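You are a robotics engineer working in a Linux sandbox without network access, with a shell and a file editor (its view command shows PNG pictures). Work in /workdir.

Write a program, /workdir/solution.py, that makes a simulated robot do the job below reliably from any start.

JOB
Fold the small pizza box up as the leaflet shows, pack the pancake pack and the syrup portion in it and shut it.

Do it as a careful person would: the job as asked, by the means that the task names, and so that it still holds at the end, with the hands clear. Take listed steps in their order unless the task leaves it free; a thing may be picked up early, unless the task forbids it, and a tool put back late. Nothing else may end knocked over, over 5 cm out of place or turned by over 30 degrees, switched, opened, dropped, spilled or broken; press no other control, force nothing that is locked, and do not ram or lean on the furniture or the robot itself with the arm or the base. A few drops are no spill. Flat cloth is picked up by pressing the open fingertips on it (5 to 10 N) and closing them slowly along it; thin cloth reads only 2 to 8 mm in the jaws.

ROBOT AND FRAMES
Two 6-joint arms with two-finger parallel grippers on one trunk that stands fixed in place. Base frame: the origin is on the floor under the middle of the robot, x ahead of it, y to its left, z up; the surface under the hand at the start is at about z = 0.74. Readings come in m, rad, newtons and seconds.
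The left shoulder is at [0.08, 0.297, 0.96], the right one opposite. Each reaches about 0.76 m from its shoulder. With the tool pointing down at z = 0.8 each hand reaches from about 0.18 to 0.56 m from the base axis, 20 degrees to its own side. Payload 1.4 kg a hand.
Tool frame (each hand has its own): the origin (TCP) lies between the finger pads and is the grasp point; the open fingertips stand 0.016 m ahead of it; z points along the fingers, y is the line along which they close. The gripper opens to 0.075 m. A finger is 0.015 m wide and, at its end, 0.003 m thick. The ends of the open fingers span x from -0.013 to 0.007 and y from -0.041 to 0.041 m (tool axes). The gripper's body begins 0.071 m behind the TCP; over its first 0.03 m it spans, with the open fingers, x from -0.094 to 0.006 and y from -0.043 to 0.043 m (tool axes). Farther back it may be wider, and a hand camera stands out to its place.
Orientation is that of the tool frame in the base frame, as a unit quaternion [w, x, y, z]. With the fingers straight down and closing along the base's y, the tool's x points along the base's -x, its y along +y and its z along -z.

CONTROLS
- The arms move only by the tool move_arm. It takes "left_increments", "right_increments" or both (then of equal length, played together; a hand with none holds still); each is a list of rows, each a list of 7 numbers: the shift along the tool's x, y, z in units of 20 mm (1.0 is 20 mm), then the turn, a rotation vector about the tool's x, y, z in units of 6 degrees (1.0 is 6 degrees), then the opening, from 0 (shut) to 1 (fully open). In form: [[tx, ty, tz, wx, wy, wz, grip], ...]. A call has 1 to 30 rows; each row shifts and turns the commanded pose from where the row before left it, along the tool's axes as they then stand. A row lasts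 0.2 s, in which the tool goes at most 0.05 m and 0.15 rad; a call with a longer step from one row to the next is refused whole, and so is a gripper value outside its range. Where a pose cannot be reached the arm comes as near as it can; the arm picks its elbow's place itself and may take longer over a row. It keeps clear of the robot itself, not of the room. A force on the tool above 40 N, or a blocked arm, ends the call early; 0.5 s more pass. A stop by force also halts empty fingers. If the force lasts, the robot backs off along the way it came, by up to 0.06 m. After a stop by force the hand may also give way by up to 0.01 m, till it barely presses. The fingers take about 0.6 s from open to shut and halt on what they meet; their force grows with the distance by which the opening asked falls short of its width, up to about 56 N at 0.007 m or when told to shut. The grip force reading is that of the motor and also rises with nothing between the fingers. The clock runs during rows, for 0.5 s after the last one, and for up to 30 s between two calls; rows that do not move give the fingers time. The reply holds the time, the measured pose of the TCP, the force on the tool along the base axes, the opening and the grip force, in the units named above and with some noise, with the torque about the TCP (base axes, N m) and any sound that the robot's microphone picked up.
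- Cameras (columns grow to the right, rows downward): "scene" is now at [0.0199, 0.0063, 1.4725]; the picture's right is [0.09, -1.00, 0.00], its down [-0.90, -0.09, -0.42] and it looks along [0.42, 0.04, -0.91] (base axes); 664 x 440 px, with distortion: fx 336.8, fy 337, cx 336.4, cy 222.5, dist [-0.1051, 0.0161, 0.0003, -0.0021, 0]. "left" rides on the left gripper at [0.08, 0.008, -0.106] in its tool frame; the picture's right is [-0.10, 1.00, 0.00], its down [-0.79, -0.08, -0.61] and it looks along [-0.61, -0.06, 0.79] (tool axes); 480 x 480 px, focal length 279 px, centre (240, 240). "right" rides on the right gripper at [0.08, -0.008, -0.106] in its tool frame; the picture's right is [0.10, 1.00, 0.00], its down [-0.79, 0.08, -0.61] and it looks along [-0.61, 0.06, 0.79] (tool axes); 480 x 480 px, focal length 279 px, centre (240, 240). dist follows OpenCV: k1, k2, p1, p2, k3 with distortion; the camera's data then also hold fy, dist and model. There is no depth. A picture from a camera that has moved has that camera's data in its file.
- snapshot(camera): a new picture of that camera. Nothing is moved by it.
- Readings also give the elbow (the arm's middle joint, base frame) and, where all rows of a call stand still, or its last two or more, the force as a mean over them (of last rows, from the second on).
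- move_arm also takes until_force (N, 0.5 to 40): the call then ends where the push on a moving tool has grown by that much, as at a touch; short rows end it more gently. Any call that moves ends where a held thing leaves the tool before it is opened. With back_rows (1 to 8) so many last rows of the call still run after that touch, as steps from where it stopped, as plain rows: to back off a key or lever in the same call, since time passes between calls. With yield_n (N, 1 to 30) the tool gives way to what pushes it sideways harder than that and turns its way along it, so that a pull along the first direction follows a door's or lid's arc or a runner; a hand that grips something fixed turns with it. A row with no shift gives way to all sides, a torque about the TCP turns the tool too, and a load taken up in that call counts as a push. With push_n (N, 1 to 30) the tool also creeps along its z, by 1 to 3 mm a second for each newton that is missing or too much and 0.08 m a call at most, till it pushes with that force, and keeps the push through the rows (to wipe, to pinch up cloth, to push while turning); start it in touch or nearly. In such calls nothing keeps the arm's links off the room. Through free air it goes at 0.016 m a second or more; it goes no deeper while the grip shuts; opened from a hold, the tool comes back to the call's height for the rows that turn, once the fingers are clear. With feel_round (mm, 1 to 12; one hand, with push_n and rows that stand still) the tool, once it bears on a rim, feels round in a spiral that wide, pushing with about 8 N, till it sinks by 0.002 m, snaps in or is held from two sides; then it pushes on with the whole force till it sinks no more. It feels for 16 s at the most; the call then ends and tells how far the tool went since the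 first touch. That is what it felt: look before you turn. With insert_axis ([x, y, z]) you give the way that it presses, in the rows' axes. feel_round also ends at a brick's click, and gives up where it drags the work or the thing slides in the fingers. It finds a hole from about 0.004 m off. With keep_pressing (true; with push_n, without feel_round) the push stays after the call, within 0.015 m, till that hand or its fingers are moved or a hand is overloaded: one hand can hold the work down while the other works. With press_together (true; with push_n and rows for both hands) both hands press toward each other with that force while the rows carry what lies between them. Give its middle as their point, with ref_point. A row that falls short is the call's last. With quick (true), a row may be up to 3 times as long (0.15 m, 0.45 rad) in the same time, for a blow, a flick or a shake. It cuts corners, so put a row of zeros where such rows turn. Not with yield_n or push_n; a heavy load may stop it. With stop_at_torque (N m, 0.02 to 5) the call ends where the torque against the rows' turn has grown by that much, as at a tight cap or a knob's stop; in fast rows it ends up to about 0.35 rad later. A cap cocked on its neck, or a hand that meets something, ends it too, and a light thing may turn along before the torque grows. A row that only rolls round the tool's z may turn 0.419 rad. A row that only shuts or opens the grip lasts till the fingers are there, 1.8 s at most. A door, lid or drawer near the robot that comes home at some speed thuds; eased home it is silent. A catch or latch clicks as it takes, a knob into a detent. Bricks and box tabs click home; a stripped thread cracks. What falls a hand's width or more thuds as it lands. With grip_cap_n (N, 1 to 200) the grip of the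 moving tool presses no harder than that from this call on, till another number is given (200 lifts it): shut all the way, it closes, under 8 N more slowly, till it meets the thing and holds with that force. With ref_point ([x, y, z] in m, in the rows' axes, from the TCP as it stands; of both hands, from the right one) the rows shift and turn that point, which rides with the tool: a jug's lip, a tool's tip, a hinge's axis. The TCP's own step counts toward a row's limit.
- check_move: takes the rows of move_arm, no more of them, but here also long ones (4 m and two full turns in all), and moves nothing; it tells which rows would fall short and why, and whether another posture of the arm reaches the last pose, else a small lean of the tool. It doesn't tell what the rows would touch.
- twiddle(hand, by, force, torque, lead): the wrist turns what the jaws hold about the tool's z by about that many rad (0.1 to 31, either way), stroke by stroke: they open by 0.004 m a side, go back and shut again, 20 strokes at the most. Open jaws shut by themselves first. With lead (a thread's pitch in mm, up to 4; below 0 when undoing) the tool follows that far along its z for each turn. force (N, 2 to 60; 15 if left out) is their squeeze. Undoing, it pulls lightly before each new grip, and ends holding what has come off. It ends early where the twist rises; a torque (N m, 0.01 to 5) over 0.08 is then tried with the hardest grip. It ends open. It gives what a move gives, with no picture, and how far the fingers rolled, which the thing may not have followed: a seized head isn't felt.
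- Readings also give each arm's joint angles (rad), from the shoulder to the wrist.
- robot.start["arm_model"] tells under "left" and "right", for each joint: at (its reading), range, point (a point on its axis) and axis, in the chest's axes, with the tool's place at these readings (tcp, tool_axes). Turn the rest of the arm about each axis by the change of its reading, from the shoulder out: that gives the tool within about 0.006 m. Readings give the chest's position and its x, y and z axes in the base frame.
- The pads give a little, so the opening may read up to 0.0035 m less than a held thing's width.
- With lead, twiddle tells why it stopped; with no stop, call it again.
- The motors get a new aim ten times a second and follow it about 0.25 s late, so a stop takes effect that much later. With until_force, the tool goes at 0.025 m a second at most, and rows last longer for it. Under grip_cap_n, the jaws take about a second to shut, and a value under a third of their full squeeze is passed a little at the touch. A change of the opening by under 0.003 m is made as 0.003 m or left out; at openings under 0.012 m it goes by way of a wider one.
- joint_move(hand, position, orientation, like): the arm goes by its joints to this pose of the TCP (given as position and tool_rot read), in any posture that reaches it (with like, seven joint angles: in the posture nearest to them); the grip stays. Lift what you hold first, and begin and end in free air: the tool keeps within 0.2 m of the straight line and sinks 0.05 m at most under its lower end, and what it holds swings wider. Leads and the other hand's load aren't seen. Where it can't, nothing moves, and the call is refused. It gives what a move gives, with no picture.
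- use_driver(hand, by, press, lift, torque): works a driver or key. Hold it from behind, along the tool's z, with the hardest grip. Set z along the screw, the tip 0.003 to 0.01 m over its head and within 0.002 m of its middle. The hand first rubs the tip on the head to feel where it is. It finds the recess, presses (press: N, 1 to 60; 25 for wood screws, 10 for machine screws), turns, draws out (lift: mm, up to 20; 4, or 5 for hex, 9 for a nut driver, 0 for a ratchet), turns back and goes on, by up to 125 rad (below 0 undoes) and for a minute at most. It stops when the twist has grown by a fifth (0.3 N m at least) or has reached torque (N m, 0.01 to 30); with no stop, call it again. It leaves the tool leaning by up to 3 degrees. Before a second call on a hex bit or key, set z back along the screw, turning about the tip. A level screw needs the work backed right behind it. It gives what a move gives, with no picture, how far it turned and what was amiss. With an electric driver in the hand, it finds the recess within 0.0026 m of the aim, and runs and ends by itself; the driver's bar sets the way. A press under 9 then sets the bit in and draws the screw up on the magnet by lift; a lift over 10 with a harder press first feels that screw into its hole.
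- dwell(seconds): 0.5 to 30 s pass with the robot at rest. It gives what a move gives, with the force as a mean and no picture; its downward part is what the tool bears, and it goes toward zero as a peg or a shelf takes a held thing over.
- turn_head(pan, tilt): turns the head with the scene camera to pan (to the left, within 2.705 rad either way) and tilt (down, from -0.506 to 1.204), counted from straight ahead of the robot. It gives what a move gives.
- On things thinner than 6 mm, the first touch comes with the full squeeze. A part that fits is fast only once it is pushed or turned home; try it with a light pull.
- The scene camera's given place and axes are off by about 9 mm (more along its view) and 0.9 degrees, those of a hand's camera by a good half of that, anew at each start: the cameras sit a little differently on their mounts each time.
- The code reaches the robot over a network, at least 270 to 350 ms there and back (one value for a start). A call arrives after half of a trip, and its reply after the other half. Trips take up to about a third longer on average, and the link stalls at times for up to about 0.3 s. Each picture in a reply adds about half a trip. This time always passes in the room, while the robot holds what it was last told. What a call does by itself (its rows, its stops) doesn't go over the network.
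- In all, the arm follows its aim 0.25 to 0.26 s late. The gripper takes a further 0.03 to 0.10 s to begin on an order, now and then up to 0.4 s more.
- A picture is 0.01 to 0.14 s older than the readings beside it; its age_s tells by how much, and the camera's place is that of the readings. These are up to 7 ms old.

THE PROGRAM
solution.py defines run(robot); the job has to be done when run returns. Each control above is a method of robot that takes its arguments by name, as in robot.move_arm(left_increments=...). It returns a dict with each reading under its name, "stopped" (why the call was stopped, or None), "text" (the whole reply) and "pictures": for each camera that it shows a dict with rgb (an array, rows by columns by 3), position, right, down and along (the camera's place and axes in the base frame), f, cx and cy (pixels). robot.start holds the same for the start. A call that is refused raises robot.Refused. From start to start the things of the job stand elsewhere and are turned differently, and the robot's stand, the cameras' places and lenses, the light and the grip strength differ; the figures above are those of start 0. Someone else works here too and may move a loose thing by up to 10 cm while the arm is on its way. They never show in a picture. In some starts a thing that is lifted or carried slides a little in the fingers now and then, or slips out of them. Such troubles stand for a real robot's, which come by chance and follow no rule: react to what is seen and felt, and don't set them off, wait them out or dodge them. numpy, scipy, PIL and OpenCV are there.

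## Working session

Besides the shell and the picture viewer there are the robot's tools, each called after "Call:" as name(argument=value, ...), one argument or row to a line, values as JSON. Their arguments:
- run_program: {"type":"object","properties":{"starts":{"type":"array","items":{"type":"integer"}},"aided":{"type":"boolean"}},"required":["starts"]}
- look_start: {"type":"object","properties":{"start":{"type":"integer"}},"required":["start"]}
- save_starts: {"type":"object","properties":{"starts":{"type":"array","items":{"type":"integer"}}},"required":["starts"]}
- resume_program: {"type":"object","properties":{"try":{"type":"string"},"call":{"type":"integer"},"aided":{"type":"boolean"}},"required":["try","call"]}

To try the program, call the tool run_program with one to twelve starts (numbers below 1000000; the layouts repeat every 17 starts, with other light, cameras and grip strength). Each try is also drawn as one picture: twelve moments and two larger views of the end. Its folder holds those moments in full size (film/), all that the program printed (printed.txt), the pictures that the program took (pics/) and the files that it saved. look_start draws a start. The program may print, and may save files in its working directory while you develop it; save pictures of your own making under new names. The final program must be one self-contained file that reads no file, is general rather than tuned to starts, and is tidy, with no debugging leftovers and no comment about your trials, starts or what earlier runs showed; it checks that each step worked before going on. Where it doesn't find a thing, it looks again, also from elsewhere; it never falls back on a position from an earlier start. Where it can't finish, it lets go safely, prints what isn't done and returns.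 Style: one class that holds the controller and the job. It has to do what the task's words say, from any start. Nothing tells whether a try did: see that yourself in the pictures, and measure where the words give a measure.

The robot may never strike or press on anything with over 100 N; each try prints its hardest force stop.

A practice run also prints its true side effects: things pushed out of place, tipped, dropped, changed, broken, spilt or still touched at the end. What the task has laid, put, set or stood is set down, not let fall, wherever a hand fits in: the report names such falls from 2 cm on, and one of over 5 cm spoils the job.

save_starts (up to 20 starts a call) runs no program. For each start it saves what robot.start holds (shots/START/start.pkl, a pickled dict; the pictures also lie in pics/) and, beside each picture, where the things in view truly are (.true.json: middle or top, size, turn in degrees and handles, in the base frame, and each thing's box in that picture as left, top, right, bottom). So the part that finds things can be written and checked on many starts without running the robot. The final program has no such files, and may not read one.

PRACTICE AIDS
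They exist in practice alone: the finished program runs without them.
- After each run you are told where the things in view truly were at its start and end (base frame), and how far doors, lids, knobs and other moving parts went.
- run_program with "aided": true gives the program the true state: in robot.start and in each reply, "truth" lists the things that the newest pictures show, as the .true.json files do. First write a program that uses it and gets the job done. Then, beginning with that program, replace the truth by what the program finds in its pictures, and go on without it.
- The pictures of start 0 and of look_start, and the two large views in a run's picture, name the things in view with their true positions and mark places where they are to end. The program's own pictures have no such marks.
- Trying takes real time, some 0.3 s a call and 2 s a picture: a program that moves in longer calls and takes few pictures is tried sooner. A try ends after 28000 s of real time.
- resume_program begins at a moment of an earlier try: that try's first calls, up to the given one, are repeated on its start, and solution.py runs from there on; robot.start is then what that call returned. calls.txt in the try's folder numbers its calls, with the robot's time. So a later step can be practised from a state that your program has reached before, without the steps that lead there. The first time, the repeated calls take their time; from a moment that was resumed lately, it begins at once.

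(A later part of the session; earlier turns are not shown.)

```bash
cd /workdir; cat d2/d_ctl.py d2/f_plan.py
```

```text
class PizzaBoxJob:
    def __init__(self, robot):
        self.robot, self.reply = robot, robot.start
        self.flaws = dict(USUAL_FLAWS)
        self.skew = {name: np.zeros(6) for name in ("scene", *HANDS)}  # true less given pose of each camera
        self.front, self.back = HANDS  # the hands at the front wall's end and at the lid's
        self.leaflet = self.edge = None
        self.clicks, self.share, self.locked = 0, 1, False
        self.wanted = None  # the thing that is being fetched
        self.tray = None  # the waypoint at which the front hand holds the front wall, while it does
        self.box, self.angle = ROOM, dict.fromkeys(CREASES, 0.0)
        self.things, self.packed = {}, {}  # the poses of those on the table, and of those in the box in its frame
        self.command, self.aim, self.mount, self.unsure = {}, {}, {}, set()
        for hand in HANDS:
            self.adopt(hand)
            (p, R), (c, C) = self.read(hand), given_pose(robot.start["pictures"][hand])
            self.mount[hand] = (c - p) @ R, R.T @ C

    # ---- Moving the arms

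    def read(self, hand):
        w, *xyz = self.reply[hand + "_tool_rot"]
        R = Rotation.from_quat([*xyz, w]).as_matrix()
        return 1000 * vec(*self.reply[hand + "_position"]) + R @ TIP, R

    def width(self, hand):
        return 1000 * self.reply[hand + "_grip_width"]

    def pose(self, hand):
        return true_pose(hand, self.flaws[hand], *self.read(hand))

    def tip(self, hand):
        """Where a hand's fingertips are in the box's frame."""
        return (self.pose(hand)[0] - self.box[0]) @ self.box[1]

    def adopt(self, hand):
        width = self.aim[hand][3] if hand in self.aim else min(OPEN, self.width(hand))
        self.command[hand] = self.read(hand)
        self.aim[hand] = (*self.pose(hand), np.zeros(6), width)

    def room(self, poses):
        """How many mm the arms keep from their limits, each other and what stands around, along the poses' last axis."""
        room, balls, n = {}, [], len(HULL)
        off_plate = lambda b: (np.hypot(np.maximum(b[..., 0] - 152, 0), np.maximum(b[..., 2] - 848, 0)) - RADII)[..., 3:].min(-1)
        for hand, (p, R, wrench, width) in poses.items():
            q, spare = motor_angles(hand, self.flaws[hand], p, R)
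            b = hull(hand, p, R, width)
            balls.append(b[..., :n, :])
            room[hand, "reach"] = 3 * spare
            room[hand, "joints"] = 150 * np.minimum(q - LIMITS[0], LIMITS[1] - q).min(-1)
            room[hand, "table"] = (b[..., 2] - TABLE - RADII)[..., :n - 1].min(-1)
            room[hand, "plate"] = off_plate(b) - 14
            if np.abs(wrench[..., :3]).max() > 5:
                q = wound_up(hand, q, wrench)
                beyond = forward(hand, q)[0][3]
                room[hand, "force"] = np.minimum(off_plate(hull(hand, *beyond, width)) - 4, 8 + 150 * np.minimum(q - LIMITS[0], LIMITS[1] - q).min(-1))
                room[hand, "strain"] = 125 - np.linalg.norm(beyond[0] - p, axis=-1)
            if self.leaflet:
                room[hand, "leaflet"] = (self.off_leaflet(b) - RADII).min(-1)
                room[hand, "edge"] = np.where(p[..., 2] < TABLE + 8, ((b[..., n::len(FINGERS), :] - self.edge[0]) @ self.edge[1]).min(-1), 99)
            for name in self.things.keys() - {self.wanted}:
                room[hand, name] = (self.off_thing(name, b) - RADII).min(-1)
        if len(balls) > 1:
            gaps = np.linalg.norm(balls[0][..., None, :] - balls[1][..., None, :, :], axis=-1)
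            room["arms"] = (gaps - RADII[:n] - RADII[:n, None]).min((-1, -2)) - 5
        return {key: value.min(-1) for key, value in room.items()}

    def off_leaflet(self, points):
        origin, axes, size = self.leaflet
        return np.linalg.norm(np.maximum(np.abs((points - origin) @ axes) - size, 0), axis=-1)

    def off_thing(self, name, points):
        (origin, axes), half = self.things[name], SIZES[name] / 2
        return np.linalg.norm(np.maximum(np.abs((points - origin) @ axes - half * Z) - half, 0), axis=-1)

    def margins(self, rows):
        """The room along rows for one or both hands, the other hand staying where it is."""
        n = max(map(len, rows.values()))
        room = self.room({hand: columns(rows.get(hand, [self.aim[hand]]), n) for hand in HANDS})
        return {key: value for key, value in room.items() if key == "arms" or key[0] in rows}

    def margin(self, rows):
        return min(self.margins(rows).values())

    def rows(self, hand, path, frame=None):
        """The rows of a path from its own first waypoint on."""
        return sample(self.aim[hand], [dict(path[0], rows=1)] + path[1:], frame or self.box)

    def move(self, hand, path, cap=200, tag="", **other):
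        """Follows waypoints in the box's frame, the other hand keeping step with its own."""
        if not self.play({h: sample(self.aim[h], mine, self.box) for h, mine in {hand: path, **other}.items()}, cap, tag):
            raise Mishap("a hand was stopped")

    def play(self, rows, cap=200, tag=""):
        """The soft joints are wound up beyond each pose by as much as gives the forces asked for."""
        self.audit(rows)
        n, goals = max(map(len, rows.values())), {}
        for hand, mine in rows.items():
            p, R, wrench, width = columns(mine, n)
            q = wound_up(hand, motor_angles(hand, self.flaws[hand], p, R)[0], wrench)
            goals[hand] = list(zip(*forward(hand, np.clip(q, *LIMITS))[0][3], np.minimum(width, OPEN)))
            self.aim[hand] = mine[-1]
        table = {hand: [] for hand in rows}
        for i in range(n):
            legs = {}
            for hand in rows:
                (p0, R0), (p1, R1, _) = self.command[hand], goals[hand][i]
                legs[hand] = p1 - R1 @ TIP - p0 + R0 @ TIP, logm(R0.T @ R1)
            k = 1 + int(max(max(np.linalg.norm(d) / 48, np.linalg.norm(w) / 0.145) for d, w in legs.values()))
            for hand, (d, w) in legs.items():
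                for j in range(k):
                    shift = (self.command[hand][1] @ expm(w * j / k)).T @ d / k
                    table[hand].append([*map(float, np.r_[shift / 20, np.degrees(w) / k / 6, goals[hand][i][2] / OPEN])])
                self.command[hand] = goals[hand][i][:2]
        for i in range(0, len(table[hand]), 30):
            self.reply = self.robot.move_arm(grip_cap_n=cap, **{h + "_increments": t[i:i + 30] for h, t in table.items()})
            self.clicks += "click" in self.reply.get("heard", "")
            halted = self.reply["stopped"] or any("out of reach" in key for key in self.reply)
            if halted:
                break
        self.show(rows, tag, halted)
        if halted:
            for hand in rows:
                self.adopt(hand)
                self.unsure.add(hand)
        return not halted

    def reseat(self, hand):
        """After a stop the command's whereabouts are lost; a move by the joints in free air sets it anew."""
        p, R = self.read(hand)
        p = p + 10 * Z
        *xyz, w = Rotation.from_matrix(R).as_quat()
        self.reply = self.robot.joint_move(hand=hand, position=((p - R @ TIP) / 1000).tolist(), orientation=[w, *xyz],
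                                           like=self.reply[hand + "_joint angles"])
        self.adopt(hand)
        self.command[hand] = p, R
        self.unsure.discard(hand)

    def clearance(self, hand, rows):
        """For each row, how far the hand and the forearm stay from the card and the table."""
        card = np.concatenate([t + CARD[name] @ Q.T for name, (t, Q) in placements(self.angle, self.box).items()])
        balls = hull(hand, *columns(rows, len(rows), (0, 1, 3)))[:, 4:]
        return (np.minimum(cKDTree(card).query(balls)[0], balls[..., 2] - TABLE) - RADII[4:]).min(1)

    def route(self, hand, start, end):
        """Rows through free air: away from the start, across by the joints, and in to the end."""
        rest = (*forward(hand, np.radians([0, 10, -10, 65, 0, 0]))[0][3], np.zeros(6), end[3])

        def across(a, b):
            q0, q1 = inverse(hand, *a[:2])[0], inverse(hand, *b[:2])[0]
            n = 2 + int(max(np.abs(q1 - q0).max() / 0.11, np.linalg.norm(b[0] - a[0]) / 38))
            return [(p, R, np.zeros(6), end[3]) for p, R in zip(*forward(hand, np.linspace(q0, q1, n)[1:])[0][3])]

        def exits(row):
            ways = [[step(by=up * Z - back * row[1][:, 2], speed=25)]
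                    for up, back in ((0, 0), (30, 0), (0, 40), (70, 0), (40, 50), (120, 0), (0, 100), (80, 80), (180, 0))]
            ways += [[step(by=-back * row[1][:, 2], speed=25), step(by=up * Z, speed=25)] for up, back in ((90, 70), (130, 110))]
            ways = [sample(row, way, ROOM) for way in ways]
            floor, room = min(self.clearance(hand, [row])[0], 25) - 6, min(self.margin({hand: [row]}), 10) - 6
            return [way for way in ways if self.clearance(hand, way).min() >= floor and self.margin({hand: way}) >= room] or ways[:1]

        options = [(leave, via, enter) for leave in exits(start) for enter in exits(end) for via in ([], [rest])]
        best = None
        for leave, via, enter in sorted(options, key=lambda o: len(o[0]) + 14 * len(o[1]) + len(o[2])):
            stops = [leave[-1], *via, enter[-1]]
            middle = sum((across(a, b) for a, b in zip(stops, stops[1:])), [])
            room = min(self.clearance(hand, middle).min() - 15, self.margin({hand: middle}))
            if best is None or room > best[0]:
                best = room, leave + middle + enter[-2::-1] + [end]
            if room >= 8:
                break
        self.note("route", round(best[0]), len(best[1])) if best[0] < 8 else 0
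        return best[1]

    def travel(self, hand, goal, frame=None, cap=200):
        for _ in range(3):
            if hand in self.unsure:
                self.play({hand: sample(self.aim[hand], [step(by=Z * max(10, TABLE + 80 - self.aim[hand][0][2]))], ROOM)}, cap)
                self.reseat(hand)
            if self.play({hand: self.route(hand, self.aim[hand], self.rows(hand, [goal], frame)[0])}, cap, "travel"):
                return
        raise Unfinished("the way is blocked")

    def park(self, *hands):
        for hand in hands:
            side = np.sign(FOOT[hand][1])
            goal = step(vec(270, 420 * side, 960), down(30 * side, 5), width=OPEN)
            if np.linalg.norm(self.aim[hand][0] - goal["p"]) > 25:
                self.travel(hand, goal, ROOM)

    # ---- Choosing how to do a thing, and where on the table

    def choose(self, way, busy=None, enough=20):
        """The room, the option and the rows of the first option with enough room, else of the one with most.

        `busy` holds the rows that the other hand goes through meanwhile; the hand itself then counts as at its path's end.
        """
        best = -np.inf, None, None
        for option in way.options:
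            rows = self.rows(way.hand, sum(way.make(*option), []))
            room = min(self.room({way.hand: columns(rows, 0)}).values())
            if busy and room > best[0]:
                mine = rows[-1:] if len(busy) > 1 else rows
                room = min(room, self.room({way.hand: columns(mine, 0), self.other(way.hand): columns(busy, 0)})["arms"] + 8)
            if room > best[0]:
                best = room, option, rows
            if room >= enough:
                break
        return best

    def other(self, hand):
        return self.front if hand == self.back else self.back

    def room_for(self, work, hold=None):
        """The room for some manoeuvres of one hand and for the other hand's hold, and the rows of the former."""
        rooms, options, _ = zip(*map(self.choose, work))
        rows = sum((self.rows(way.hand, sum(way.make(*option)[:way.held], [])) for way, option in zip(work, options) if way.held != 0), [])
        return min(*rooms, self.choose(hold, rows)[0] if hold else 99), rows

    def approach(self, way, busy=None, cap=200):
        """Brings the hand to the start of a manoeuvre and gives its parts, made from a fresh look at things."""
        for _ in range(4):
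            room, option, rows = self.choose(way, busy or [self.aim[self.other(way.hand)]])
            self.note("choose", round(room)) if room < 8 else 0
            if room < -12:
                raise Mishap("there is no room")
            far = np.linalg.norm(rows[0][0] - self.aim[way.hand][0]) > 30
            self.travel(way.hand, way.make(*option)[0][0], cap=cap)
            if far:
                self.see()
            parts = way.make(*option)
            rows = self.rows(way.hand, sum(parts, []))
            if np.linalg.norm(rows[0][0] - self.aim[way.hand][0]) < 12 and self.margin({way.hand: rows}) > -20:
                return parts
        raise Mishap("things keep moving")

    def room_at(self, way, origins, axes, enough=30):
        """Roughly, the room for a manoeuvre with the box at each of many places."""
        best, mirror = np.full(len(origins), -99.0), mirroring(self.box[1])
        for option in way.options:
            left = best < enough
            if left.any():
                p, R, wrench, width = columns(extremes(self.rows(way.hand, sum(way.make(*option), []), ROOM)), 0)
                turned = lambda v: v @ axes[left].swapaxes(1, 2)
                p, wrench = origins[left, None] + turned(p), np.concatenate([turned(wrench[:, :3]), mirror[1] * turned(wrench[:, 3:])], -1)
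                room = self.room({way.hand: (p, axes[left, None] @ R * mirror, wrench, np.broadcast_to(width, p.shape[:-1]))})
                best[left] = np.maximum(best[left], np.min(list(room.values()), 0))
        return best

    def card_room(self, origins, axes):
        """How far the card keeps from the leaflet, the things and the robot, and its floor from the table's edge."""
        card = np.concatenate([t + CARD[name] @ Q.T for name, (t, Q) in placements(self.angle, ROOM).items()])
        card = origins[:, None] + card @ axes.swapaxes(1, 2)
        room = [self.off_leaflet(card), card[..., 0] - 160, (card[:, :len(CARD["floor"])] - self.edge[0]) @ self.edge[1] + 10]
        return np.min([part.min(1) for part in room + [self.off_thing(name, card) for name in self.things]], 0)

    def drags(self):
        """The holds with which the box can be slid: on the tray's front, on a raised side, or else on the flat card."""
        if self.tray:
            return [Way(self.front, lambda _: [[self.tray], []], [(None,)])]
        names = [name for name in ("RS", "LS") if self.angle[name] > 55] or [name for name in ("RS", "LS") if self.angle[name] > 15]
        drags = [Way(hand, lambda name, *how: side_grip(name, self.angle[name], *how), [(name, y * end, lean * end)])
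                 for name in names for hand, end in ((self.back, 1), (self.front, -1)) for y, lean in ((10, 15), (40, 28))]
        pins = [Way(hand, lambda *how: [pin(*how, 6, 60), UNPIN], [(vec(x, 30 * end, 3), down(-90 * end + swing, 15))])
                for hand, end in ((self.back, 1), (self.front, -1)) for x in (0, -45) for swing in (-40 * end, 0)]
        return [drag for drag in drags if self.choose(drag)[0] > 0] or [drag for drag in pins if self.choose(drag)[0] > 0]

    def better_place(self, jobs, enough):
        """A drag, and the places and turns through which it takes the box to more room; None if there is none.

        Each job is some work and a hold, and room for any one of them will do.
        """
        (origin, axes), here = self.box, max(self.room_for(*job)[0] for job in jobs)
        drags = here < enough and self.drags()
        if not drags:
            return None
        turns = 0 if isinstance(drags[0].options[0][0], np.ndarray) else 10
        grid = np.array(product(range(-13, 14), range(-12, 13), range(-turns, turns + 1)))
        origins, frames = origin + grid * (20, 25, 0), turn(Z, 8 * grid[:, 2]) @ axes
        near = (np.abs(origins * mirroring(axes) - (410, 70, TABLE)) < (135, 160, 1)).all(1) & (frames[:, 0, 0] < -0.68) | (np.abs(grid) < 2).all(1)
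        grid, origins, frames = grid[near], origins[near], frames[near]
        card, start = self.card_room(origins, frames), np.abs(grid).sum(1).argmin()
        a, b = cKDTree(grid).query_pairs(1.8, output_type="ndarray").T
        costs, before = [], []
        for drag in drags:
            p, R, wrench, width = self.rows(drag.hand, drag.make(*drag.options[0])[0], ROOM)[-1]
            reach = self.room_at(Way(drag.hand, lambda: [[step(p, R, width=width)]], [()]), origins, frames)
            toll = 0.45 + np.maximum(12 - card, 0) / 3 + np.maximum(12 - reach, 0) / 3
            graph = coo_matrix((np.linalg.norm(grid[a] - grid[b], axis=1) * (toll[a] + toll[b]) / 2, (a, b)), (len(grid),) * 2)
            for found, part in zip((costs, before), dijkstra(graph, False, start, True)):
                found.append(part)
        cost, best = np.min(costs, 0), (here + 2, None)
        for work, hold in jobs:
            room = np.minimum(card + 5, 30)
            for way in work + [hold] * bool(hold):
                left = room - cost > max(best[0], -40)
                room[~left] = -np.inf
                room[left] = np.minimum(room[left], self.room_at(way, origins[left], frames[left]))
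            for _ in range(6):
                i = (room - cost).argmax()
                if min(room[i], 20) - cost[i] > best[0]:
                    self.box = origins[i], frames[i]
                    best = max(best, (min(room[i], self.room_for(work, hold)[0], 20) - cost[i], i), key=lambda pair: pair[0])
                    room[np.abs(grid - grid[i]).max(1) < 2] = -np.inf
        self.box, route = (origin, axes), [best[1]]
        if best[1] is None:
            return None
        self.note("place", round(here), "->", round(best[0] + cost[best[1]]), "cost", round(cost[best[1]]), grid[best[1]])
        which = np.argmin(costs, 0)[best[1]]
        while route[-1] != start:
            route.append(before[which][route[-1]])
        return drags[which], origins[route[::-1]], 8 * grid[route[::-1], 2]

    def place(self, *jobs):
        """Slides the box over the table till there is room for one of these jobs."""
        for enough in (12, 4, 0, -5):
            found = self.better_place(jobs, enough)
            if not found:
                return
            drag, origins, spins = found
            hand, release = drag.hand, []
            self.park(self.other(hand))
            if not self.tray:
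                grip, release = self.approach(drag)
                self.move(hand, grip, tag="drag")
            (origin, axes), (p, R, wrench, width) = self.box, self.aim[hand]
            if np.linalg.norm(origin - origins[0]) < 15 and self.width(hand) > 0.8:
                stops = np.c_[origins, spins]
                stops = np.concatenate([np.linspace(a, b, 4)[1:] for a, b in zip(stops, stops[1:])] + [stops[-1:]] * 2)
                force = min(-3, wrench[2]) * (Z - 0.45 * unit(origins[-1] - origins[-2]))
                rows = [(goal + Q @ (p - origin), Q @ R, np.r_[force, 0 * Z], width) for goal, Q in zip(stops[:, :3], turn(Z, stops[:, 3]))]
                self.box = origins[-1], turn(Z, spins[-1]) @ axes
                if not self.play({hand: rows}, TRAY_GRIP if self.tray else 200, "slide"):
                    raise Mishap("the box is stuck")
            if release:
                self.move(hand, release)
            name = drag.options[0][0]
            self.see(**{name: max(35, self.angle[name])} if isinstance(name, str) else {})
```

Call:
run_program(
  starts=[15,11,2,3],
  aided=true,
)

```text
start 15: the program ran to its end; ended at 937 s after 346 calls; force stops 0; side effects: none; picture: runs/111_start15/film.png
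truly, at the start (base frame, m): small pizza box middle [0.366, 0.077, 0.741], turned -177.0 degrees; pancake pack middle [0.451, 0.386, 0.751], turned 76.0 degrees; small pizza box inside top [0.366, 0.075, 0.743], turned -177.0 degrees; syrup portion middle [0.339, -0.407, 0.749], turned 131.0 degrees; small pizza box lid flap middle [0.384, -0.244, 0.741], turned to 0.0 degrees (shut 90.0, open 0.0); small pizza box right lid wing middle [0.282, -0.151, 0.741], turned to 0.0 degrees (shut 90.0, open 0.0); small pizza box inner wall middle [0.356, 0.246, 0.741], turned to -0.0 degrees (shut 90.0, open 0.0); small pizza box wall top middle [0.358, 0.218, 0.741], turned to -0.0 degrees (shut 90.0, open 0.0); small pizza box lid middle [0.378, -0.142, 0.741], turned to 0.0 degrees (shut 90.0, open 0.0); small pizza box right front ear middle [0.252, 0.183, 0.741], turned to -0.0 degrees (shut 90.0, open 0.0); small pizza box front wall middle [0.359, 0.189, 0.741], turned to -0.0 degrees (shut 90.0, open 0.0); small pizza box left lid wing middle [0.475, -0.14, 0.741], turned to 0.0 degrees (shut 90.0, open 0.0)
truly, at the end (base frame, m): small pizza box middle [0.32, 0.03, 0.741], turned 161.0 degrees; syrup portion middle [0.339, -0.407, 0.749], turned 131.0 degrees; small pizza box lid flap middle [0.217, -0.274, 0.742], turned to 0.4 degrees (shut 90.0, open 0.0); small pizza box left lid wing middle [0.341, -0.212, 0.742], turned to 1.3 degrees (shut 90.0, open 0.0); small pizza box lid middle [0.25, -0.177, 0.741], turned to -0.0 degrees (shut 90.0, open 0.0); small pizza box right front ear middle [0.29, 0.137, 0.774], turned to 74.0 degrees (shut 90.0, open 0.0); small pizza box inner wall middle [0.353, 0.129, 0.804], turned to 69.2 degrees (shut 90.0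, open 0.0); small pizza box right lid wing middle [0.157, -0.15, 0.742], turned to 0.4 degrees (shut 90.0, open 0.0); small pizza box front wall middle [0.353, 0.128, 0.761], turned to 49.4 degrees (shut 90.0, open 0.0); small pizza box left back ear middle [0.364, -0.088, 0.777], turned to 58.4 degrees (shut 90.0, open 0.0); small pizza box back wall middle [0.284, -0.076, 0.741], turned to -0.0 degrees (shut 90.0, open 0.0); small pizza box right side middle [0.235, 0.059, 0.766], turned to 72.1 degrees (shut 90.0, open 0.0); small pizza box right back ear middle [0.229, -0.038, 0.774], turned to 67.2 degrees (shut 90.0, open 0.0)
truly, parts that move: small pizza box lid flap turns from 90 (shut) to 0 (open) degrees: 0 at the start, 0 to 0.4 on the way, 0.4 at the end; small pizza box right lid wing turns from 90 (shut) to 0 (open) degrees: 0 at the start, 0 to 0.5 on the way, 0.4 at the end; small pizza box inner wall turns from 90 (shut) to 0 (open) degrees: -0 at the start, -0 to 119.5 on the way, 69.2 at the end; small pizza box wall top turns from 90 (shut) to 0 (open) degrees: -0 at the start, -5.3 to 84.3 on the way, 18.1 at the end; small pizza box lid turns from 90 (shut) to 0 (open) degrees: 0 at the start, -0.6 to 1.4 on the way, -0 at the end; small pizza box right front ear turns from 90 (shut) to 0 (open) degrees: -0 at the start, -3.3 to 139.1 on the way, 74 at the end; small pizza box front wall turns from 90 (shut) to 0 (open) degrees: -0 at the start, -0.9 to 90.7 on the way, 49.4 at the end; small pizza box left lid wing turns from 90 (shut) to 0 (open) degrees: 0 at the start, 0 to 1.4 on the way, 1.3 at the end
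locking the front wall: the box is stuck
locking the front wall: the box is stuck
locking the front wall: a hand was stopped
locking the front wall: a hand was stopped

start 11: the program ran to its end; ended at 1288 s after 475 calls; force stops 0; side effects: none; picture: runs/111_start11/film.png
truly, at the start (base frame, m): small pizza box middle [0.362, -0.01, 0.741], turned 14.0 degrees; pancake pack middle [0.491, 0.346, 0.751], turned 150.0 degrees; small pizza box inside top [0.361, -0.008, 0.743], turned 14.0 degrees; syrup portion middle [0.427, -0.378, 0.749], turned 17.0 degrees; small pizza box inner wall middle [0.404, -0.174, 0.741], turned to -0.0 degrees (shut 90.0, open 0.0); small pizza box lid middle [0.307, 0.202, 0.741], turned to 0.0 degrees (shut 90.0, open 0.0); small pizza box wall top middle [0.397, -0.147, 0.741], turned to -0.0 degrees (shut 90.0, open 0.0); small pizza box right lid wing middle [0.4, 0.23, 0.741], turned to 0.0 degrees (shut 90.0, open 0.0); small pizza box left front ear middle [0.286, -0.145, 0.741], turned to -0.0 degrees (shut 90.0, open 0.0); small pizza box front wall middle [0.39, -0.119, 0.741], turned to -0.0 degrees (shut 90.0, open 0.0); small pizza box back wall middle [0.334, 0.099, 0.741], turned to -0.0 degrees (shut 90.0, open 0.0); small pizza box right back ear middle [0.438, 0.125, 0.741], turned to 0.0 degrees (shut 90.0, open 0.0); small pizza box left lid wing middle [0.213, 0.182, 0.741], turned to 0.0 degrees (shut 90.0, open 0.0); small pizza box lid flap middle [0.282, 0.302, 0.741], turned to 0.0 degrees (shut 90.0, open 0.0); small pizza box left back ear middle [0.23, 0.072, 0.741], turned to 0.0 degrees (shut 90.0, open 0.0); small pizza box right front ear middle [0.493, -0.092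, 0.741], turned to -0.0 degrees (shut 90.0, open 0.0)
truly, at the end (base frame, m): small pizza box middle [0.489, -0.573, 0.741], turned -36.0 degrees; pancake pack middle [0.539, -0.596, 0.754], turned 54.0 degrees; small pizza box inside top [0.49, -0.571, 0.743], turned -36.0 degrees; syrup portion middle [0.503, -0.561, 0.752], turned -36.0 degrees; small pizza box left lid wing middle [0.51, -0.42, 0.844], turned to 103.5 degrees (shut 90.0, open 0.0); small pizza box left side middle [0.423, -0.525, 0.767], turned to 88.9 degrees (shut 90.0, open 0.0); small pizza box left back ear middle [0.496, -0.472, 0.768], turned to 85.3 degrees (shut 90.0, open 0.0); small pizza box wall top middle [0.44, -0.64, 0.793], turned to 85.9 degrees (shut 90.0, open 0.0); small pizza box lid middle [0.579, -0.448, 0.836], turned to 60.0 degrees (shut 90.0, open 0.0); small pizza box inner wall middle [0.442, -0.637, 0.768], turned to 93.3 degrees (shut 90.0, open 0.0); small pizza box back wall middle [0.554, -0.483, 0.749], turned to 17.0 degrees (shut 90.0, open 0.0); small pizza box right back ear middle [0.583, -0.535, 0.768], turned to 85.3 degrees (shut 90.0, open 0.0); small pizza box right lid wing middle [0.64, -0.512, 0.843], turned to 62.3 degrees (shut 90.0, open 0.0); small pizza box right side middle [0.555, -0.621, 0.767], turned to 89.0 degrees (shut 90.0, open 0.0)
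truly, parts that move: small pizza box inner wall turns from 90 (shut) to 0 (open) degrees: -0 at the start, -0 to 108 on the way, 93.3 at the end; small pizza box lid turns from 90 (shut) to 0 (open) degrees: 0 at the start, -1.2 to 106.6 on the way, 60 at the end; small pizza box wall top turns from 90 (shut) to 0 (open) degrees: -0 at the start, -0.2 to 87.8 on the way, 85.9 at the end; small pizza box right lid wing turns from 90 (shut) to 0 (open) degrees: 0 at the start, 0 to 99.8 on the way, 62.3 at the end; small pizza box left front ear turns from 90 (shut) to 0 (open) degrees: -0 at the start, -0.3 to 113.9 on the way, 89.6 at the end; small pizza box front wall turns from 90 (shut) to 0 (open) degrees: -0 at the start, -0.8 to 90.5 on the way, 89.4 at the end; small pizza box back wall turns from 90 (shut) to 0 (open) degrees: -0 at the start, -1.6 to 90.5 on the way, 17 at the end; small pizza box right back ear turns from 90 (shut) to 0 (open) degrees: 0 at the start, -3.3 to 143.8 on the way, 85.3 at the end
locking the front wall: the card is not in the jaws
shutting the lid: things keep moving
shutting the lid: there is no room
shutting the lid: there is no room
shutting the lid: there is no room

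start 2: the program ran to its end; ended at 521 s after 200 calls; force stops 1, the hardest at 40 N; side effects: pancake box inner is still touched; picture: runs/111_start2/film.png
truly, at the start (base frame, m): small pizza box middle [0.497, 0.111, 0.741], turned -168.0 degrees; pancake pack middle [0.481, 0.466, 0.751], turned -114.0 degrees; small pizza box inside top [0.497, 0.109, 0.743], turned -168.0 degrees; syrup portion middle [0.405, -0.284, 0.749], turned -136.0 degrees; small pizza box right front ear middle [0.369, 0.199, 0.741], turned to -0.0 degrees (shut 90.0, open 0.0); small pizza box wall top middle [0.468, 0.249, 0.741], turned to -0.0 degrees (shut 90.0, open 0.0); small pizza box inner wall middle [0.462, 0.277, 0.741], turned to -0.0 degrees (shut 90.0, open 0.0); small pizza box front wall middle [0.474, 0.221, 0.741], turned to -0.0 degrees (shut 90.0, open 0.0); small pizza box right side middle [0.392, 0.089, 0.741], turned to -0.0 degrees (shut 90.0, open 0.0); small pizza box left front ear middle [0.579, 0.243, 0.741], turned to -0.0 degrees (shut 90.0, open 0.0); small pizza box right back ear middle [0.415, -0.02, 0.741], turned to 0.0 degrees (shut 90.0, open 0.0); small pizza box left side middle [0.602, 0.132, 0.741], turned to -0.0 degrees (shut 90.0, open 0.0); small pizza box back wall middle [0.519, 0.001, 0.741], turned to -0.0 degrees (shut 90.0, open 0.0); small pizza box lid flap middle [0.562, -0.204, 0.741], turned to 0.0 degrees (shut 90.0, open 0.0); small pizza box right lid wing middle [0.447, -0.127, 0.741], turned to 0.0 degrees (shut 90.0, open 0.0); small pizza box left back ear middle [0.624, 0.023, 0.741], turned to 0.0 degrees (shut 90.0, open 0.0)
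truly, at the end (base frame, m): small pizza box middle [0.449, 0.053, 0.742], turned 141.0 degrees; pancake pack middle [0.481, 0.466, 0.751], turned -114.0 degrees; small pizza box inside top [0.448, 0.051, 0.743], turned 141.0 degrees; small pizza box wall top middle [0.538, 0.162, 0.741], turned to 0.3 degrees (shut 90.0, open 0.0); small pizza box inner wall middle [0.556, 0.184, 0.741], turned to 0.4 degrees (shut 90.0, open 0.0); small pizza box front wall middle [0.52, 0.139, 0.742], turned to -0.8 degrees (shut 90.0, open 0.0); small pizza box left front ear middle [0.558, 0.085, 0.775], turned to 67.9 degrees (shut 90.0, open 0.0); small pizza box right front ear middle [0.456, 0.168, 0.777], turned to 67.8 degrees (shut 90.0, open 0.0); small pizza box right back ear middle [0.334, 0.022, 0.775], turned to 62.8 degrees (shut 90.0, open 0.0); small pizza box left side middle [0.518, -0.004, 0.766], turned to 71.5 degrees (shut 90.0, open 0.0); small pizza box right side middle [0.377, 0.111, 0.765], turned to 65.2 degrees (shut 90.0, open 0.0); small pizza box back wall middle [0.378, -0.034, 0.742], turned to 0.2 degrees (shut 90.0, open 0.0); small pizza box right lid wing middle [0.233, -0.058, 0.742], turned to 0.2 degrees (shut 90.0, open 0.0); small pizza box left back ear middle [0.448, -0.091, 0.765], turned to -0.9 degrees (shut 90.0, open 0.0); small pizza box lid middle [0.31, -0.117, 0.741], turned to -0.0 degrees (shut 90.0, open 0.0); leaflet middle [0.805, 0.141, 0.873], turned -94.0 degrees
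truly, parts that move: small pizza box right front ear turns from 90 (shut) to 0 (open) degrees: -0 at the start, -2.9 to 81.4 on the way, 67.8 at the end; small pizza box wall top turns from 90 (shut) to 0 (open) degrees: -0 at the start, -0 to 0.5 on the way, 0.3 at the end; small pizza box inner wall turns from 90 (shut) to 0 (open) degrees: -0 at the start, -0 to 0.8 on the way, 0.4 at the end; small pizza box front wall turns from 90 (shut) to 0 (open) degrees: -0 at the start, -1.6 to 0.8 on the way, -0.8 at the end; small pizza box right side turns from 90 (shut) to 0 (open) degrees: -0 at the start, -0 to 137.4 on the way, 65.2 at the end; small pizza box left front ear turns from 90 (shut) to 0 (open) degrees: -0 at the start, -3.5 to 113.5 on the way, 67.9 at the end; small pizza box right back ear turns from 90 (shut) to 0 (open) degrees: 0 at the start, -2.9 to 92 on the way, 62.8 at the end; small pizza box left side turns from 90 (shut) to 0 (open) degrees: -0 at the start, -0 to 138.1 on the way, 71.5 at the end
folding the first side up: a hand was stopped

start 3: the program ran to its end; ended at 1530 s after 545 calls; force stops 0; side effects: none; picture: runs/111_start3/film.png
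truly, at the start (base frame, m): small pizza box middle [0.497, 0.045, 0.741], turned -149.0 degrees; pancake pack middle [0.475, 0.456, 0.751], turned 162.0 degrees; small pizza box inside top [0.498, 0.043, 0.743], turned -149.0 degrees; syrup portion middle [0.409, -0.278, 0.749], turned 78.0 degrees; small pizza box right side middle [0.405, -0.011, 0.741], turned to -0.0 degrees (shut 90.0, open 0.0); small pizza box right back ear middle [0.463, -0.106, 0.741], turned to 0.0 degrees (shut 90.0, open 0.0); small pizza box right front ear middle [0.347, 0.085, 0.741], turned to -0.0 degrees (shut 90.0, open 0.0); small pizza box right lid wing middle [0.529, -0.196, 0.741], turned to 0.0 degrees (shut 90.0, open 0.0); small pizza box back wall middle [0.555, -0.052, 0.741], turned to -0.0 degrees (shut 90.0, open 0.0); small pizza box front wall middle [0.439, 0.141, 0.741], turned to -0.0 degrees (shut 90.0, open 0.0); small pizza box wall top middle [0.424, 0.165, 0.741], turned to -0.0 degrees (shut 90.0, open 0.0); small pizza box lid middle [0.61, -0.143, 0.741], turned to 0.0 degrees (shut 90.0, open 0.0); small pizza box inner wall middle [0.409, 0.19, 0.741], turned to -0.0 degrees (shut 90.0, open 0.0); small pizza box left side middle [0.588, 0.1, 0.741], turned to -0.0 degrees (shut 90.0, open 0.0); small pizza box left back ear middle [0.646, 0.004, 0.741], turned to 0.0 degrees (shut 90.0, open 0.0); small pizza box left front ear middle [0.53, 0.196, 0.741], turned to -0.0 degrees (shut 90.0, open 0.0)
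truly, at the end (base frame, m): small pizza box inside top [0.457, 0.091, 0.743], turned 158.0 degrees; small pizza box right side middle [0.381, 0.123, 0.767], turned to 89.2 degrees (shut 90.0, open 0.0); small pizza box wall top middle [0.489, 0.17, 0.793], turned to 88.0 degrees (shut 90.0, open 0.0); small pizza box right lid wing middle [0.384, 0.119, 0.773], turned to 87.8 degrees (shut 90.0, open 0.0); small pizza box front wall middle [0.49, 0.173, 0.767], turned to 89.5 degrees (shut 90.0, open 0.0); small pizza box lid flap middle [0.486, 0.163, 0.771], turned to 87.3 degrees (shut 90.0, open 0.0); small pizza box inner wall middle [0.488, 0.167, 0.768], turned to 92.5 degrees (shut 90.0, open 0.0); small pizza box lid middle [0.455, 0.087, 0.792], turned to 91.3 degrees (shut 90.0, open 0.0)
truly, parts that move: small pizza box right side turns from 90 (shut) to 0 (open) degrees: -0 at the start, -0 to 137.5 on the way, 89.2 at the end; small pizza box right back ear turns from 90 (shut) to 0 (open) degrees: 0 at the start, -3.1 to 145.5 on the way, 89.6 at the end; small pizza box right front ear turns from 90 (shut) to 0 (open) degrees: -0 at the start, -3 to 96.4 on the way, 89.6 at the end; small pizza box right lid wing turns from 90 (shut) to 0 (open) degrees: 0 at the start, -0.5 to 121.1 on the way, 87.8 at the end; small pizza box back wall turns from 90 (shut) to 0 (open) degrees: -0 at the start, -1 to 90.5 on the way, 88.7 at the end; small pizza box front wall turns from 90 (shut) to 0 (open) degrees: -0 at the start, -1.3 to 90.5 on the way, 89.5 at the end; small pizza box wall top turns from 90 (shut) to 0 (open) degrees: -0 at the start, -0.3 to 89.1 on the way, 88 at the end; small pizza box lid turns from 90 (shut) to 0 (open) degrees: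 0 at the start, -1.7 to 91.3 on the way, 91.3 at the end
locking the front wall: an edge won't rise
folding the first wing: things keep moving
shutting the lid: the lid stays down
```

```bash
cd /workdir; for s in 15 11 2 3; do echo "--- $s"; grep -E "==|MISHAP|UNFIN|Error|END|see\[.*ERR|inbox" runs/111_start$s/out.txt | cut -c1-200; done
```

```text
--- 15
  # == folding the first side up 43
   see[52] box[327 31] y-176  sh0.97 ERR  MOVED36
   see[60] box[316 18] y-176  sh0.88 ERR  MOVED15
   see[66] box[304 6] y-176  sh0.78 ERR  MOVED15
  # == folding the second side up 90
  # == folding the front ears in 113
   see[131] box[405 3] y-163 RS71 LS70 sh0.98 ERR  pan32
   see[137] box[405 3] y-163 RS73 LS70 RF41 sh0.98 ERR  pan28
   see[141] box[405 3] y-163 RS73 LS70 RF41 sh0.99 ERR  pan32
   see[148] box[405 3] y-163 RS73 LS72 RF41 LF68 sh0.99 ERR  pan32
  # == folding the back ears in 159
  # == locking the front wall 215
   see[258] box[436 -21] y150 RS88 LS90 RF90 LF90 RB68 LB58 FW90 WT71 IW109 sh0.99 ERR  MOVED12
  # MISHAP the box is stuck
   see[267] box[355 25] y169 RS76 LS87 RF76 LF76 RB67 LB58 FW50 WT44 IW59 sh0.95 ERR RF+15 LF+13 MOVED45
   see[270] box[355 25] y169 RS76 LS76 RF76 LF76 RB67 LB58 FW50 WT44 IW59 sh0.98 ERR RF+15 LF+11
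   see[275] box[397 25] y162 RS74 LS74 RF74 LF74 RB67 LB58 FW49 WT43 IW58 sh0.95 ERR RF+17 LF+12
   see[278] box[397 25] y162 RS74 LS74 RF74 LF74 RB67 LB58 FW49 WT43 IW58 sh0.98 ERR RF+17 LF+13
   see[283] box[398 25] y162 RS74 LS90 RF73 LF87 RB67 LB58 FW48 WT43 IW57 sh0.99 ERR RF+17
   see[291] box[425 -2] y159 RS92 LS84 RF113 LF89 RB67 LB58 FW86 IW115 sh0.87 ERR LS+5 RF-23 IW+66 MOVED39
  # MISHAP the box is stuck
   see[300] box[357 30] y166 RS73 LS72 RF74 LF71 RB67 LB58 FW46 WT17 IW68 sh0.90 ERR IW+33 MOVED33
   see[316] box[335 46] y165 RS72 LS39 RF74 LF68 RB67 LB58 FW46 WT14 IW64 sh0.85 ERR  MOVED66
  # MISHAP a hand was stopped
   see[330] box[321 30] y161 RS73 LS50 RF74 LF79 RB67 LB58 FW50 WT18 IW69 sh0.67 ERR LF-6 MOVED21
   see[333] box[321 30] y161 RS73 LS50 RF74 LF79 RB67 LB58 FW50 WT18 IW69 sh0.85 ERR LF-5
  # MISHAP a hand was stopped
UNFINISHED locking the front wall
END robot 918 s, real 863 s, cpu 188 s, calls 341
--- 11
  # == folding the first side up 41
  # == folding the second side up 57
  # == folding the front ears in 83
  # == folding the back ears in 120
  # == locking the front wall 175
   see[193] box[440 -8] y22 LS73 RS62 LF68 RF68 LB63 RB68 IW20 sh0.96 ERR LB+5
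  # MISHAP the card is not in the jaws
   see[218] box[433 73] y21 LS72 RS59 LF76 RF69 LB62 RB68 FW56 IW23 sh0.94 ERR  MOVED81
   see[239] box[406 59] y10 t2 z0.744 LS88 RS88 LF90 RF90 LB62 RB68 FW90 WT72 IW108 sh0.98 ERR  MOVED31
  # == raising the back wall 251
   see[266] box[397 37] y9 LS89 RS89 LF90 RF90 LB62 RB67 FW89 WT87 IW93 FL54 sh0.97 ERR  MOVED12
   see[291] box[410 28] y10 LS89 RS89 LF90 RF90 LB86 RB85 FW89 WT87 IW92 BW38 FL10 sh0.95 ERR  MOVED12
   see[304] box[379 165] y-3 t16 z0.769 LS89 RS89 LF90 RF90 LB86 RB86 FW89 WT87 IW92 BW49 FL10 sh-0.20 ERR LB-14 RB-6 BW-50 LID+38 d[-6 -5] y0.8 MOVED134
   see[308] box[336 -83] y20 LS89 RS89 LF90 RF90 LB88 RB88 FW89 WT87 IW92 BW62 LID3 FL10 sh0.15 ERR LB-21 RB-55 BW-31 LID+53 FL-23 d[0 40] y-0.3 MOVED214
   see[311] box[341 -90] y17 LS89 RS89 LF90 RF90 LB86 RB85 FW89 WT87 IW92 BW40 FL10 sh0.55 ERR LB-19 RB-47 BW-16 LID+36 FL-24 d[4 34] y-0.0 MOVED14
   see[315] box[337 -93] y16 LS89 RS89 LF90 RF90 LB85 RB85 FW89 WT87 IW92 BW40 FL10 sh0.53 ERR LB-19 RB-47 BW-18 LID+38 d[2 33] y0.3
   see[321] box[346 -97] y0 LS89 RS89 LF90 RF90 LB85 RB86 FW89 WT87 IW92 BW40 FL10 sh0.93 ERR LB-19 RB-48 BW-25 LID+30 MOVED33
   see[325] box[346 -97] y0 LS89 RS89 LF90 RF90 LB85 RB86 FW89 WT87 IW92 BW40 FL10 sh0.92 ERR LB-18 RB-46 BW-21 LID+28
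   see[330] box[346 -96] y0 LS89 RS89 LF90 RF90 LB85 RB86 FW90 WT87 IW92 BW40 FL10 sh0.87 ERR FL-24
   see[337] box[348 -98] y-1 LS89 RS89 LF90 RF90 LB86 RB86 FW89 WT87 IW92 BW40 LID5 FL10 sh0.86 ERR FL-23
  # == folding the first wing 337
   see[341] box[348 -98] y-1 LS89 RS89 LF90 RF90 LB86 RB86 FW89 WT87 IW92 BW40 LID5 FL10 sh0.88 ERR FL-23
   see[346] box[349 -71] y-24 LS89 RS89 LF90 RF90 LB86 RB85 FW90 WT87 IW93 BW40 LID5 FL10 sh0.89 ERR FL-23
   see[350] box[349 -71] y-24 LS89 RS89 LF90 RF90 LB85 RB85 FW90 WT87 IW93 BW40 LID5 FL10 sh0.85 ERR FL-23
   see[357] box[350 -72] y-25 LS89 RS89 LF90 RF90 LB85 RB85 FW90 WT87 IW93 BW38 LID3 RW67 FL-4 sh0.93 ERR FL-10
  # == folding the second wing 357
   see[361] box[326 -97] y-1 LS89 RS89 LF90 RF90 LB85 RB85 FW90 WT87 IW93 BW38 LID3 RW67 FL-4 sh0.98 ERR FL-10
   see[365] box[326 -97] y-1 LS89 RS89 LF90 RF90 LB85 RB85 FW90 WT87 IW93 BW38 LID3 RW67 FL-4 sh0.96 ERR FL-10
   see[372] box[325 -97] y0 LS89 RS89 LF90 RF90 LB85 RB85 FW90 WT87 IW93 BW38 LID4 LW64 RW67 FL-4 sh0.94 ERR FL-10
  # == folding the flap 372
   see[376] box[325 -97] y0 LS89 RS89 LF90 RF90 LB85 RB85 FW90 WT87 IW93 BW38 LID4 LW64 RW66 FL-4 sh0.87 ERR FL-10
  # == packing the pancake pack 383
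  # inbox [(np.float32(0.67), '[-27 12 0]'), (np.float32(0.7), '[-21 18 0]')]
  # == packing the syrup portion 399
  # inbox [(np.float32(0.53), '[36 9 0]'), (np.float32(0.71), '[40 10 0]')]
  # == shutting the lid 409
   see[430] box[350 -154] y-2 LS89 RS89 LF90 RF90 LB90 RB90 FW89 WT86 IW93 BW90 LID38 LW64 RW100 FL51 sh-0.42 ERR LID+54 LW+18 RW-6 MOVED67
   see[437] box[406 -182] y-66 t28 z0.779 LS89 RS89 LF90 RF90 LB88 RB88 FW89 WT86 IW93 BW74 LID52 LW64 RW172 FL3 sh0.01 ERR LB-32 RB-44 BW-8 LID+36 LW+19 RW-75 FL+73 d[-2 -4] y-89.9 MOVED61
   see[440] box[390 -305] y-51 t23 z0.773 LS89 RS89 LF90 RF90 LB86 RB85 FW89 WT86 IW93 LID107 LW62 RW172 FL6 sh0.05 ERR LB-38 RB-41 BW+51 LID-64 LW-32 RW-88 FL-23 d[0 -4] y-89.4 MOVED122
   see[443] box[409 -436] y-37 t20 z0.769 LS89 RS89 LF90 RF90 LB85 RB85 FW89 WT86 IW93 LID105 LW62 RW172 FL6 sh-0.06 ERR LB+10 RB-35 BW+39 LID-56 LW-40 RW-78 FL-23 d[0 8] y-86.0 MOVED124
   see[446] box[468 -559] y-27 t18 z0.766 LS89 RS89 LF90 RF90 LB85 RB85 FW89 WT86 IW93 LID104 LW62 RW172 FL5 sh0.07 ERR LB+8 RB-84 BW+92 LID-10 LW+11 RW-132 FL-23 d[-5 39] y-95.8 MOVED123
  # MISHAP things keep moving
   see[452] box[489 -573] y-36 LS89 RS89 LF90 RF90 LB85 RB85 FW89 WT86 IW93 BW17 LID60 LW62 RW104 FL23 sh-0.23 ERR LB+5 RB-84 LID-32 LW+36 RW-10 FL-41 d[-47 70] y-99.8 MOVED79
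  # MISHAP there is no room
   see[458] box[489 -573] y-36 LS89 RS89 LF90 RF90 LB85 RB85 FW89 WT86 IW93 BW17 LID60 LW62 RW104 FL23 sh-0.15 ERR RB-84 BW+5 LID-34 LW+39 RW-12 FL-41 d[-49 70] y-99.8
  # MISHAP there is no room
   see[464] box[489 -573] y-36 LS89 RS89 LF90 RF90 LB85 RB85 FW89 WT86 IW93 BW17 LID60 LW62 RW104 FL23 sh-0.17 ERR RB-84 BW+5 LID-34 LW+42 RW-13 FL-41 d[-50 70] y-99.6
  # MISHAP there is no room
   see[470] box[489 -573] y-36 LS89 RS89 LF90 RF90 LB85 RB85 FW89 WT86 IW93 BW17 LID60 LW62 RW104 FL23 sh-0.16 ERR RB-84 BW+5 LID-34 LW+44 RW-13 FL-41 d[-50 70] y-99.7
UNFINISHED shutting the lid
END robot 1266 s, real 1278 s, cpu 281 s, calls 470
--- 2
  # == folding the first side up 40
   see[48] box[445 129] y-164  sh1.00 ERR  MOVED29
  # MISHAP a hand was stopped
   see[69] box[439 119] y-168 RS61 sh0.94 ERR  MOVED14
  # == folding the second side up 90
  # == folding the front ears in 116
  # == folding the back ears in 164
END robot 515 s, real 448 s, cpu 91 s, calls 195
--- 3
  # == folding the first side up 38
  # == folding the second side up 58
  # == folding the front ears in 91
  # == folding the back ears in 137
  # == locking the front wall 196
   see[215] box[469 96] y155 RS68 LS73 RF66 LF68 RB66 LB66 sh0.99 ERR  MOVED21
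   see[221] box[487 77] y156 RS68 LS73 RF66 LF68 RB66 LB66 sh0.98 ERR  MOVED25
   see[227] box[504 57] y155 RS68 LS73 RF66 LF68 RB66 LB66 sh0.95 ERR  MOVED26
  # MISHAP an edge won't rise
   see[292] box[477 100] y147 RS88 LS89 RF90 LF90 RB65 LB62 FW90 WT70 IW110 sh0.97 ERR  MOVED13
   see[297] box[453 -60] y147 t1 z0.743 RS88 LS88 RF90 LF90 RB65 LB62 FW90 WT70 IW110 sh0.87 ERR  MOVED17
  # == raising the back wall 313
   see[377] box[551 63] y-163 t81 z0.827 RS89 LS89 RF90 LF90 RB87 LB86 FW89 WT88 IW92 BW46 FL10 sh-0.52 ERR RB-42 LB+6 BW-7 LID+80 d[-24 -100] y-21.6 MOVED97
  # == folding the first wing 377
   see[381] box[510 0] y-177 t89 z0.828 RS89 LS89 RF90 LF90 RB87 LB87 FW89 WT88 IW92 BW59 FL8 sh-0.38 ERR BW+32 LID+11 FL+54 d[-2 -80] y-4.0 MOVED93
   see[385] box[459 -88] y-179 t89 z0.828 RS89 LS89 RF90 LF90 RB87 LB87 FW89 WT88 IW92 BW59 FL9 sh-0.75 ERR RB+9 BW+40 LID+44 FL-34 d[-114 -52] y-0.3 MOVED130
   see[389] box[457 -136] y176 t54 z0.811 RS89 LS89 RF90 LF90 RB87 LB87 FW89 WT88 IW92 BW53 FL9 sh-0.40 ERR RB-89 LB+9 BW-54 LID+15 FL-35 d[-4 -6] y-0.4 MOVED147
   see[393] box[457 -136] y176 t54 z0.811 RS89 LS89 RF90 LF90 RB87 LB87 FW89 WT88 IW92 BW53 FL9 sh-0.31 ERR RB-89 LB+5 BW+34 LID-14 FL-35 d[-31 -32] y-58.0 MOVED37
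  # MISHAP things keep moving
   see[398] box[522 9] y148 RS89 LS89 RF90 LF90 RB87 LB87 FW89 WT88 IW92 BW36 FL10 sh0.80 ERR BW-5 LID+11 FL-35 MOVED121
   see[401] box[522 9] y148 RS89 LS89 RF90 LF90 RB86 LB85 FW89 WT88 IW92 BW36 FL10 sh0.84 ERR RB-88 LID+7 FL-35
   see[405] box[543 133] y163 RS89 LS89 RF90 LF90 RB86 LB84 FW90 WT88 IW93 BW36 FL10 sh0.84 ERR RB-88 LID+8
   see[410] box[544 133] y163 RS89 LS89 RF90 LF90 RB86 LB84 FW90 WT88 IW93 BW36 FL10 sh0.81 ERR RB-88 LID+7 FL-35
   see[417] box[545 135] y163 RS89 LS89 RF90 LF90 RB86 LB85 FW90 WT87 IW93 BW34 RW69 FL10 sh0.88 ERR RB-88 FL-35
  # == folding the second wing 417
   see[421] box[545 135] y163 RS89 LS89 RF90 LF90 RB86 LB85 FW90 WT87 IW93 BW34 RW69 FL10 sh0.75 ERR RB-88 LB+5 LID+14 FL-35
   see[429] box[544 135] y163 RS89 LS89 RF90 LF90 RB86 LB85 FW90 WT87 IW93 BW34 RW69 LW70 FL-4 sh0.75 ERR RB-88 LID+6 FL-21
  # == folding the flap 429
   see[433] box[545 110] y171 RS89 LS89 RF90 LF90 RB86 LB85 FW90 WT87 IW94 BW36 RW69 LW70 FL-4 sh0.95 ERR RB-88
   see[436] box[545 110] y171 RS89 LS89 RF90 LF90 RB86 LB85 FW90 WT87 IW94 BW36 RW69 LW70 FL-4 sh0.94 ERR RB-88 FL-21
   see[443] box[545 108] y171 RS89 LS89 RF90 LF90 RB86 LB84 FW90 WT86 IW94 BW30 RW69 LW70 FL58 sh1.00 ERR RB-88
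  # == packing the pancake pack 443
   see[447] box[465 86] y157 RS89 LS89 RF90 LF90 RB86 LB84 FW90 WT86 IW94 BW30 RW69 LW70 FL58 sh0.97 ERR RB-88
   see[450] box[465 86] y157 RS89 LS89 RF90 LF90 RB86 LB84 FW89 WT85 IW94 BW30 RW69 LW70 FL58 sh0.97 ERR RB-88
   see[457] box[465 86] y157 RS89 LS89 RF90 LF90 RB86 LB84 FW89 WT85 IW94 BW30 RW69 LW70 FL58 sh0.98 ERR RB-88
  # inbox [(np.float32(0.61), '[-27 8 0]'), (np.float32(0.83), '[-24 13 0]')]
  # == packing the syrup portion 457
   see[460] box[465 86] y157 RS89 LS89 RF90 LF90 RB86 LB84 FW89 WT85 IW94 BW30 RW69 LW70 FL58 sh0.97 ERR RB-88
   see[468] box[463 85] y157 RS89 LS89 RF90 LF90 RB86 LB84 FW90 WT85 IW94 BW30 RW69 LW70 FL58 sh0.65 ERR RB-88 BW-29 LID+9 RW+11 d[-1 -3] y0.2
  # inbox [(np.float32(0.16), '[78 14 0]'), (np.float32(0.72), '[38 6 0]')]
  # == shutting the lid 468
  # MISHAP the lid stays down
   see[474] box[463 85] y157 RS89 LS89 RF90 LF90 RB86 LB84 FW90 WT85 IW94 BW30 RW69 LW70 FL58 sh0.88 ERR LID+34 RW+6 LW-15 FL-7
   see[477] box[463 85] y157 RS89 LS89 RF90 LF90 RB86 LB84 FW90 WT85 IW94 BW30 RW69 LW70 FL58 sh0.87 ERR RB-88 BW-28 LID+35 LW-18 FL-9
   see[482] box[463 85] y157 RS89 LS89 RF90 LF90 RB86 LB84 FW90 WT85 IW94 BW30 RW69 LW70 FL58 sh0.82 ERR RB-88 LID+14 d[-1 -4] y0.3
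   see[489] box[467 91] y158 RS89 LS89 RF90 LF90 RB86 LB85 FW89 WT86 IW93 BW90 LID6 RW69 LW70 FL58 sh0.99 ERR RB-88
   see[496] box[467 91] y158 RS89 LS89 RF90 LF90 RB86 LB85 FW90 WT86 IW93 BW41 LID6 RW69 LW70 FL58 sh0.94 ERR RB-88
   see[509] box[462 100] y157 RS89 LS89 RF90 LF90 RB90 LB90 FW89 WT86 IW93 BW90 LID67 RW87 LW87 FL57 sh0.20 ERR LID+14
   see[517] box[453 77] y158 RS89 LS89 RF90 LF90 RB90 LB90 FW89 WT86 IW93 BW83 LID62 RW87 LW87 FL59 sh0.99 ERR  MOVED25
   see[532] box[457 93] y158 RS89 LS89 RF90 LF90 RB90 LB90 FW89 WT86 IW93 BW89 LID89 RW88 LW87 FL91 sh1.00 ERR RW-9 FL-10 MOVED13
   see[536] box[457 93] y158 RS89 LS89 RF90 LF90 RB90 LB90 FW89 WT86 IW93 BW89 LID89 RW88 LW88 FL91 sh0.99 ERR RW-11 FL-10
   see[540] box[457 93] y158 RS89 LS89 RF90 LF90 RB90 LB90 FW90 WT88 IW92 BW89 LID91 RW88 LW88 FL87 sh0.99 ERR RW-10 FL-6
END robot 1516 s, real 1416 s, cpu 302 s, calls 540
```

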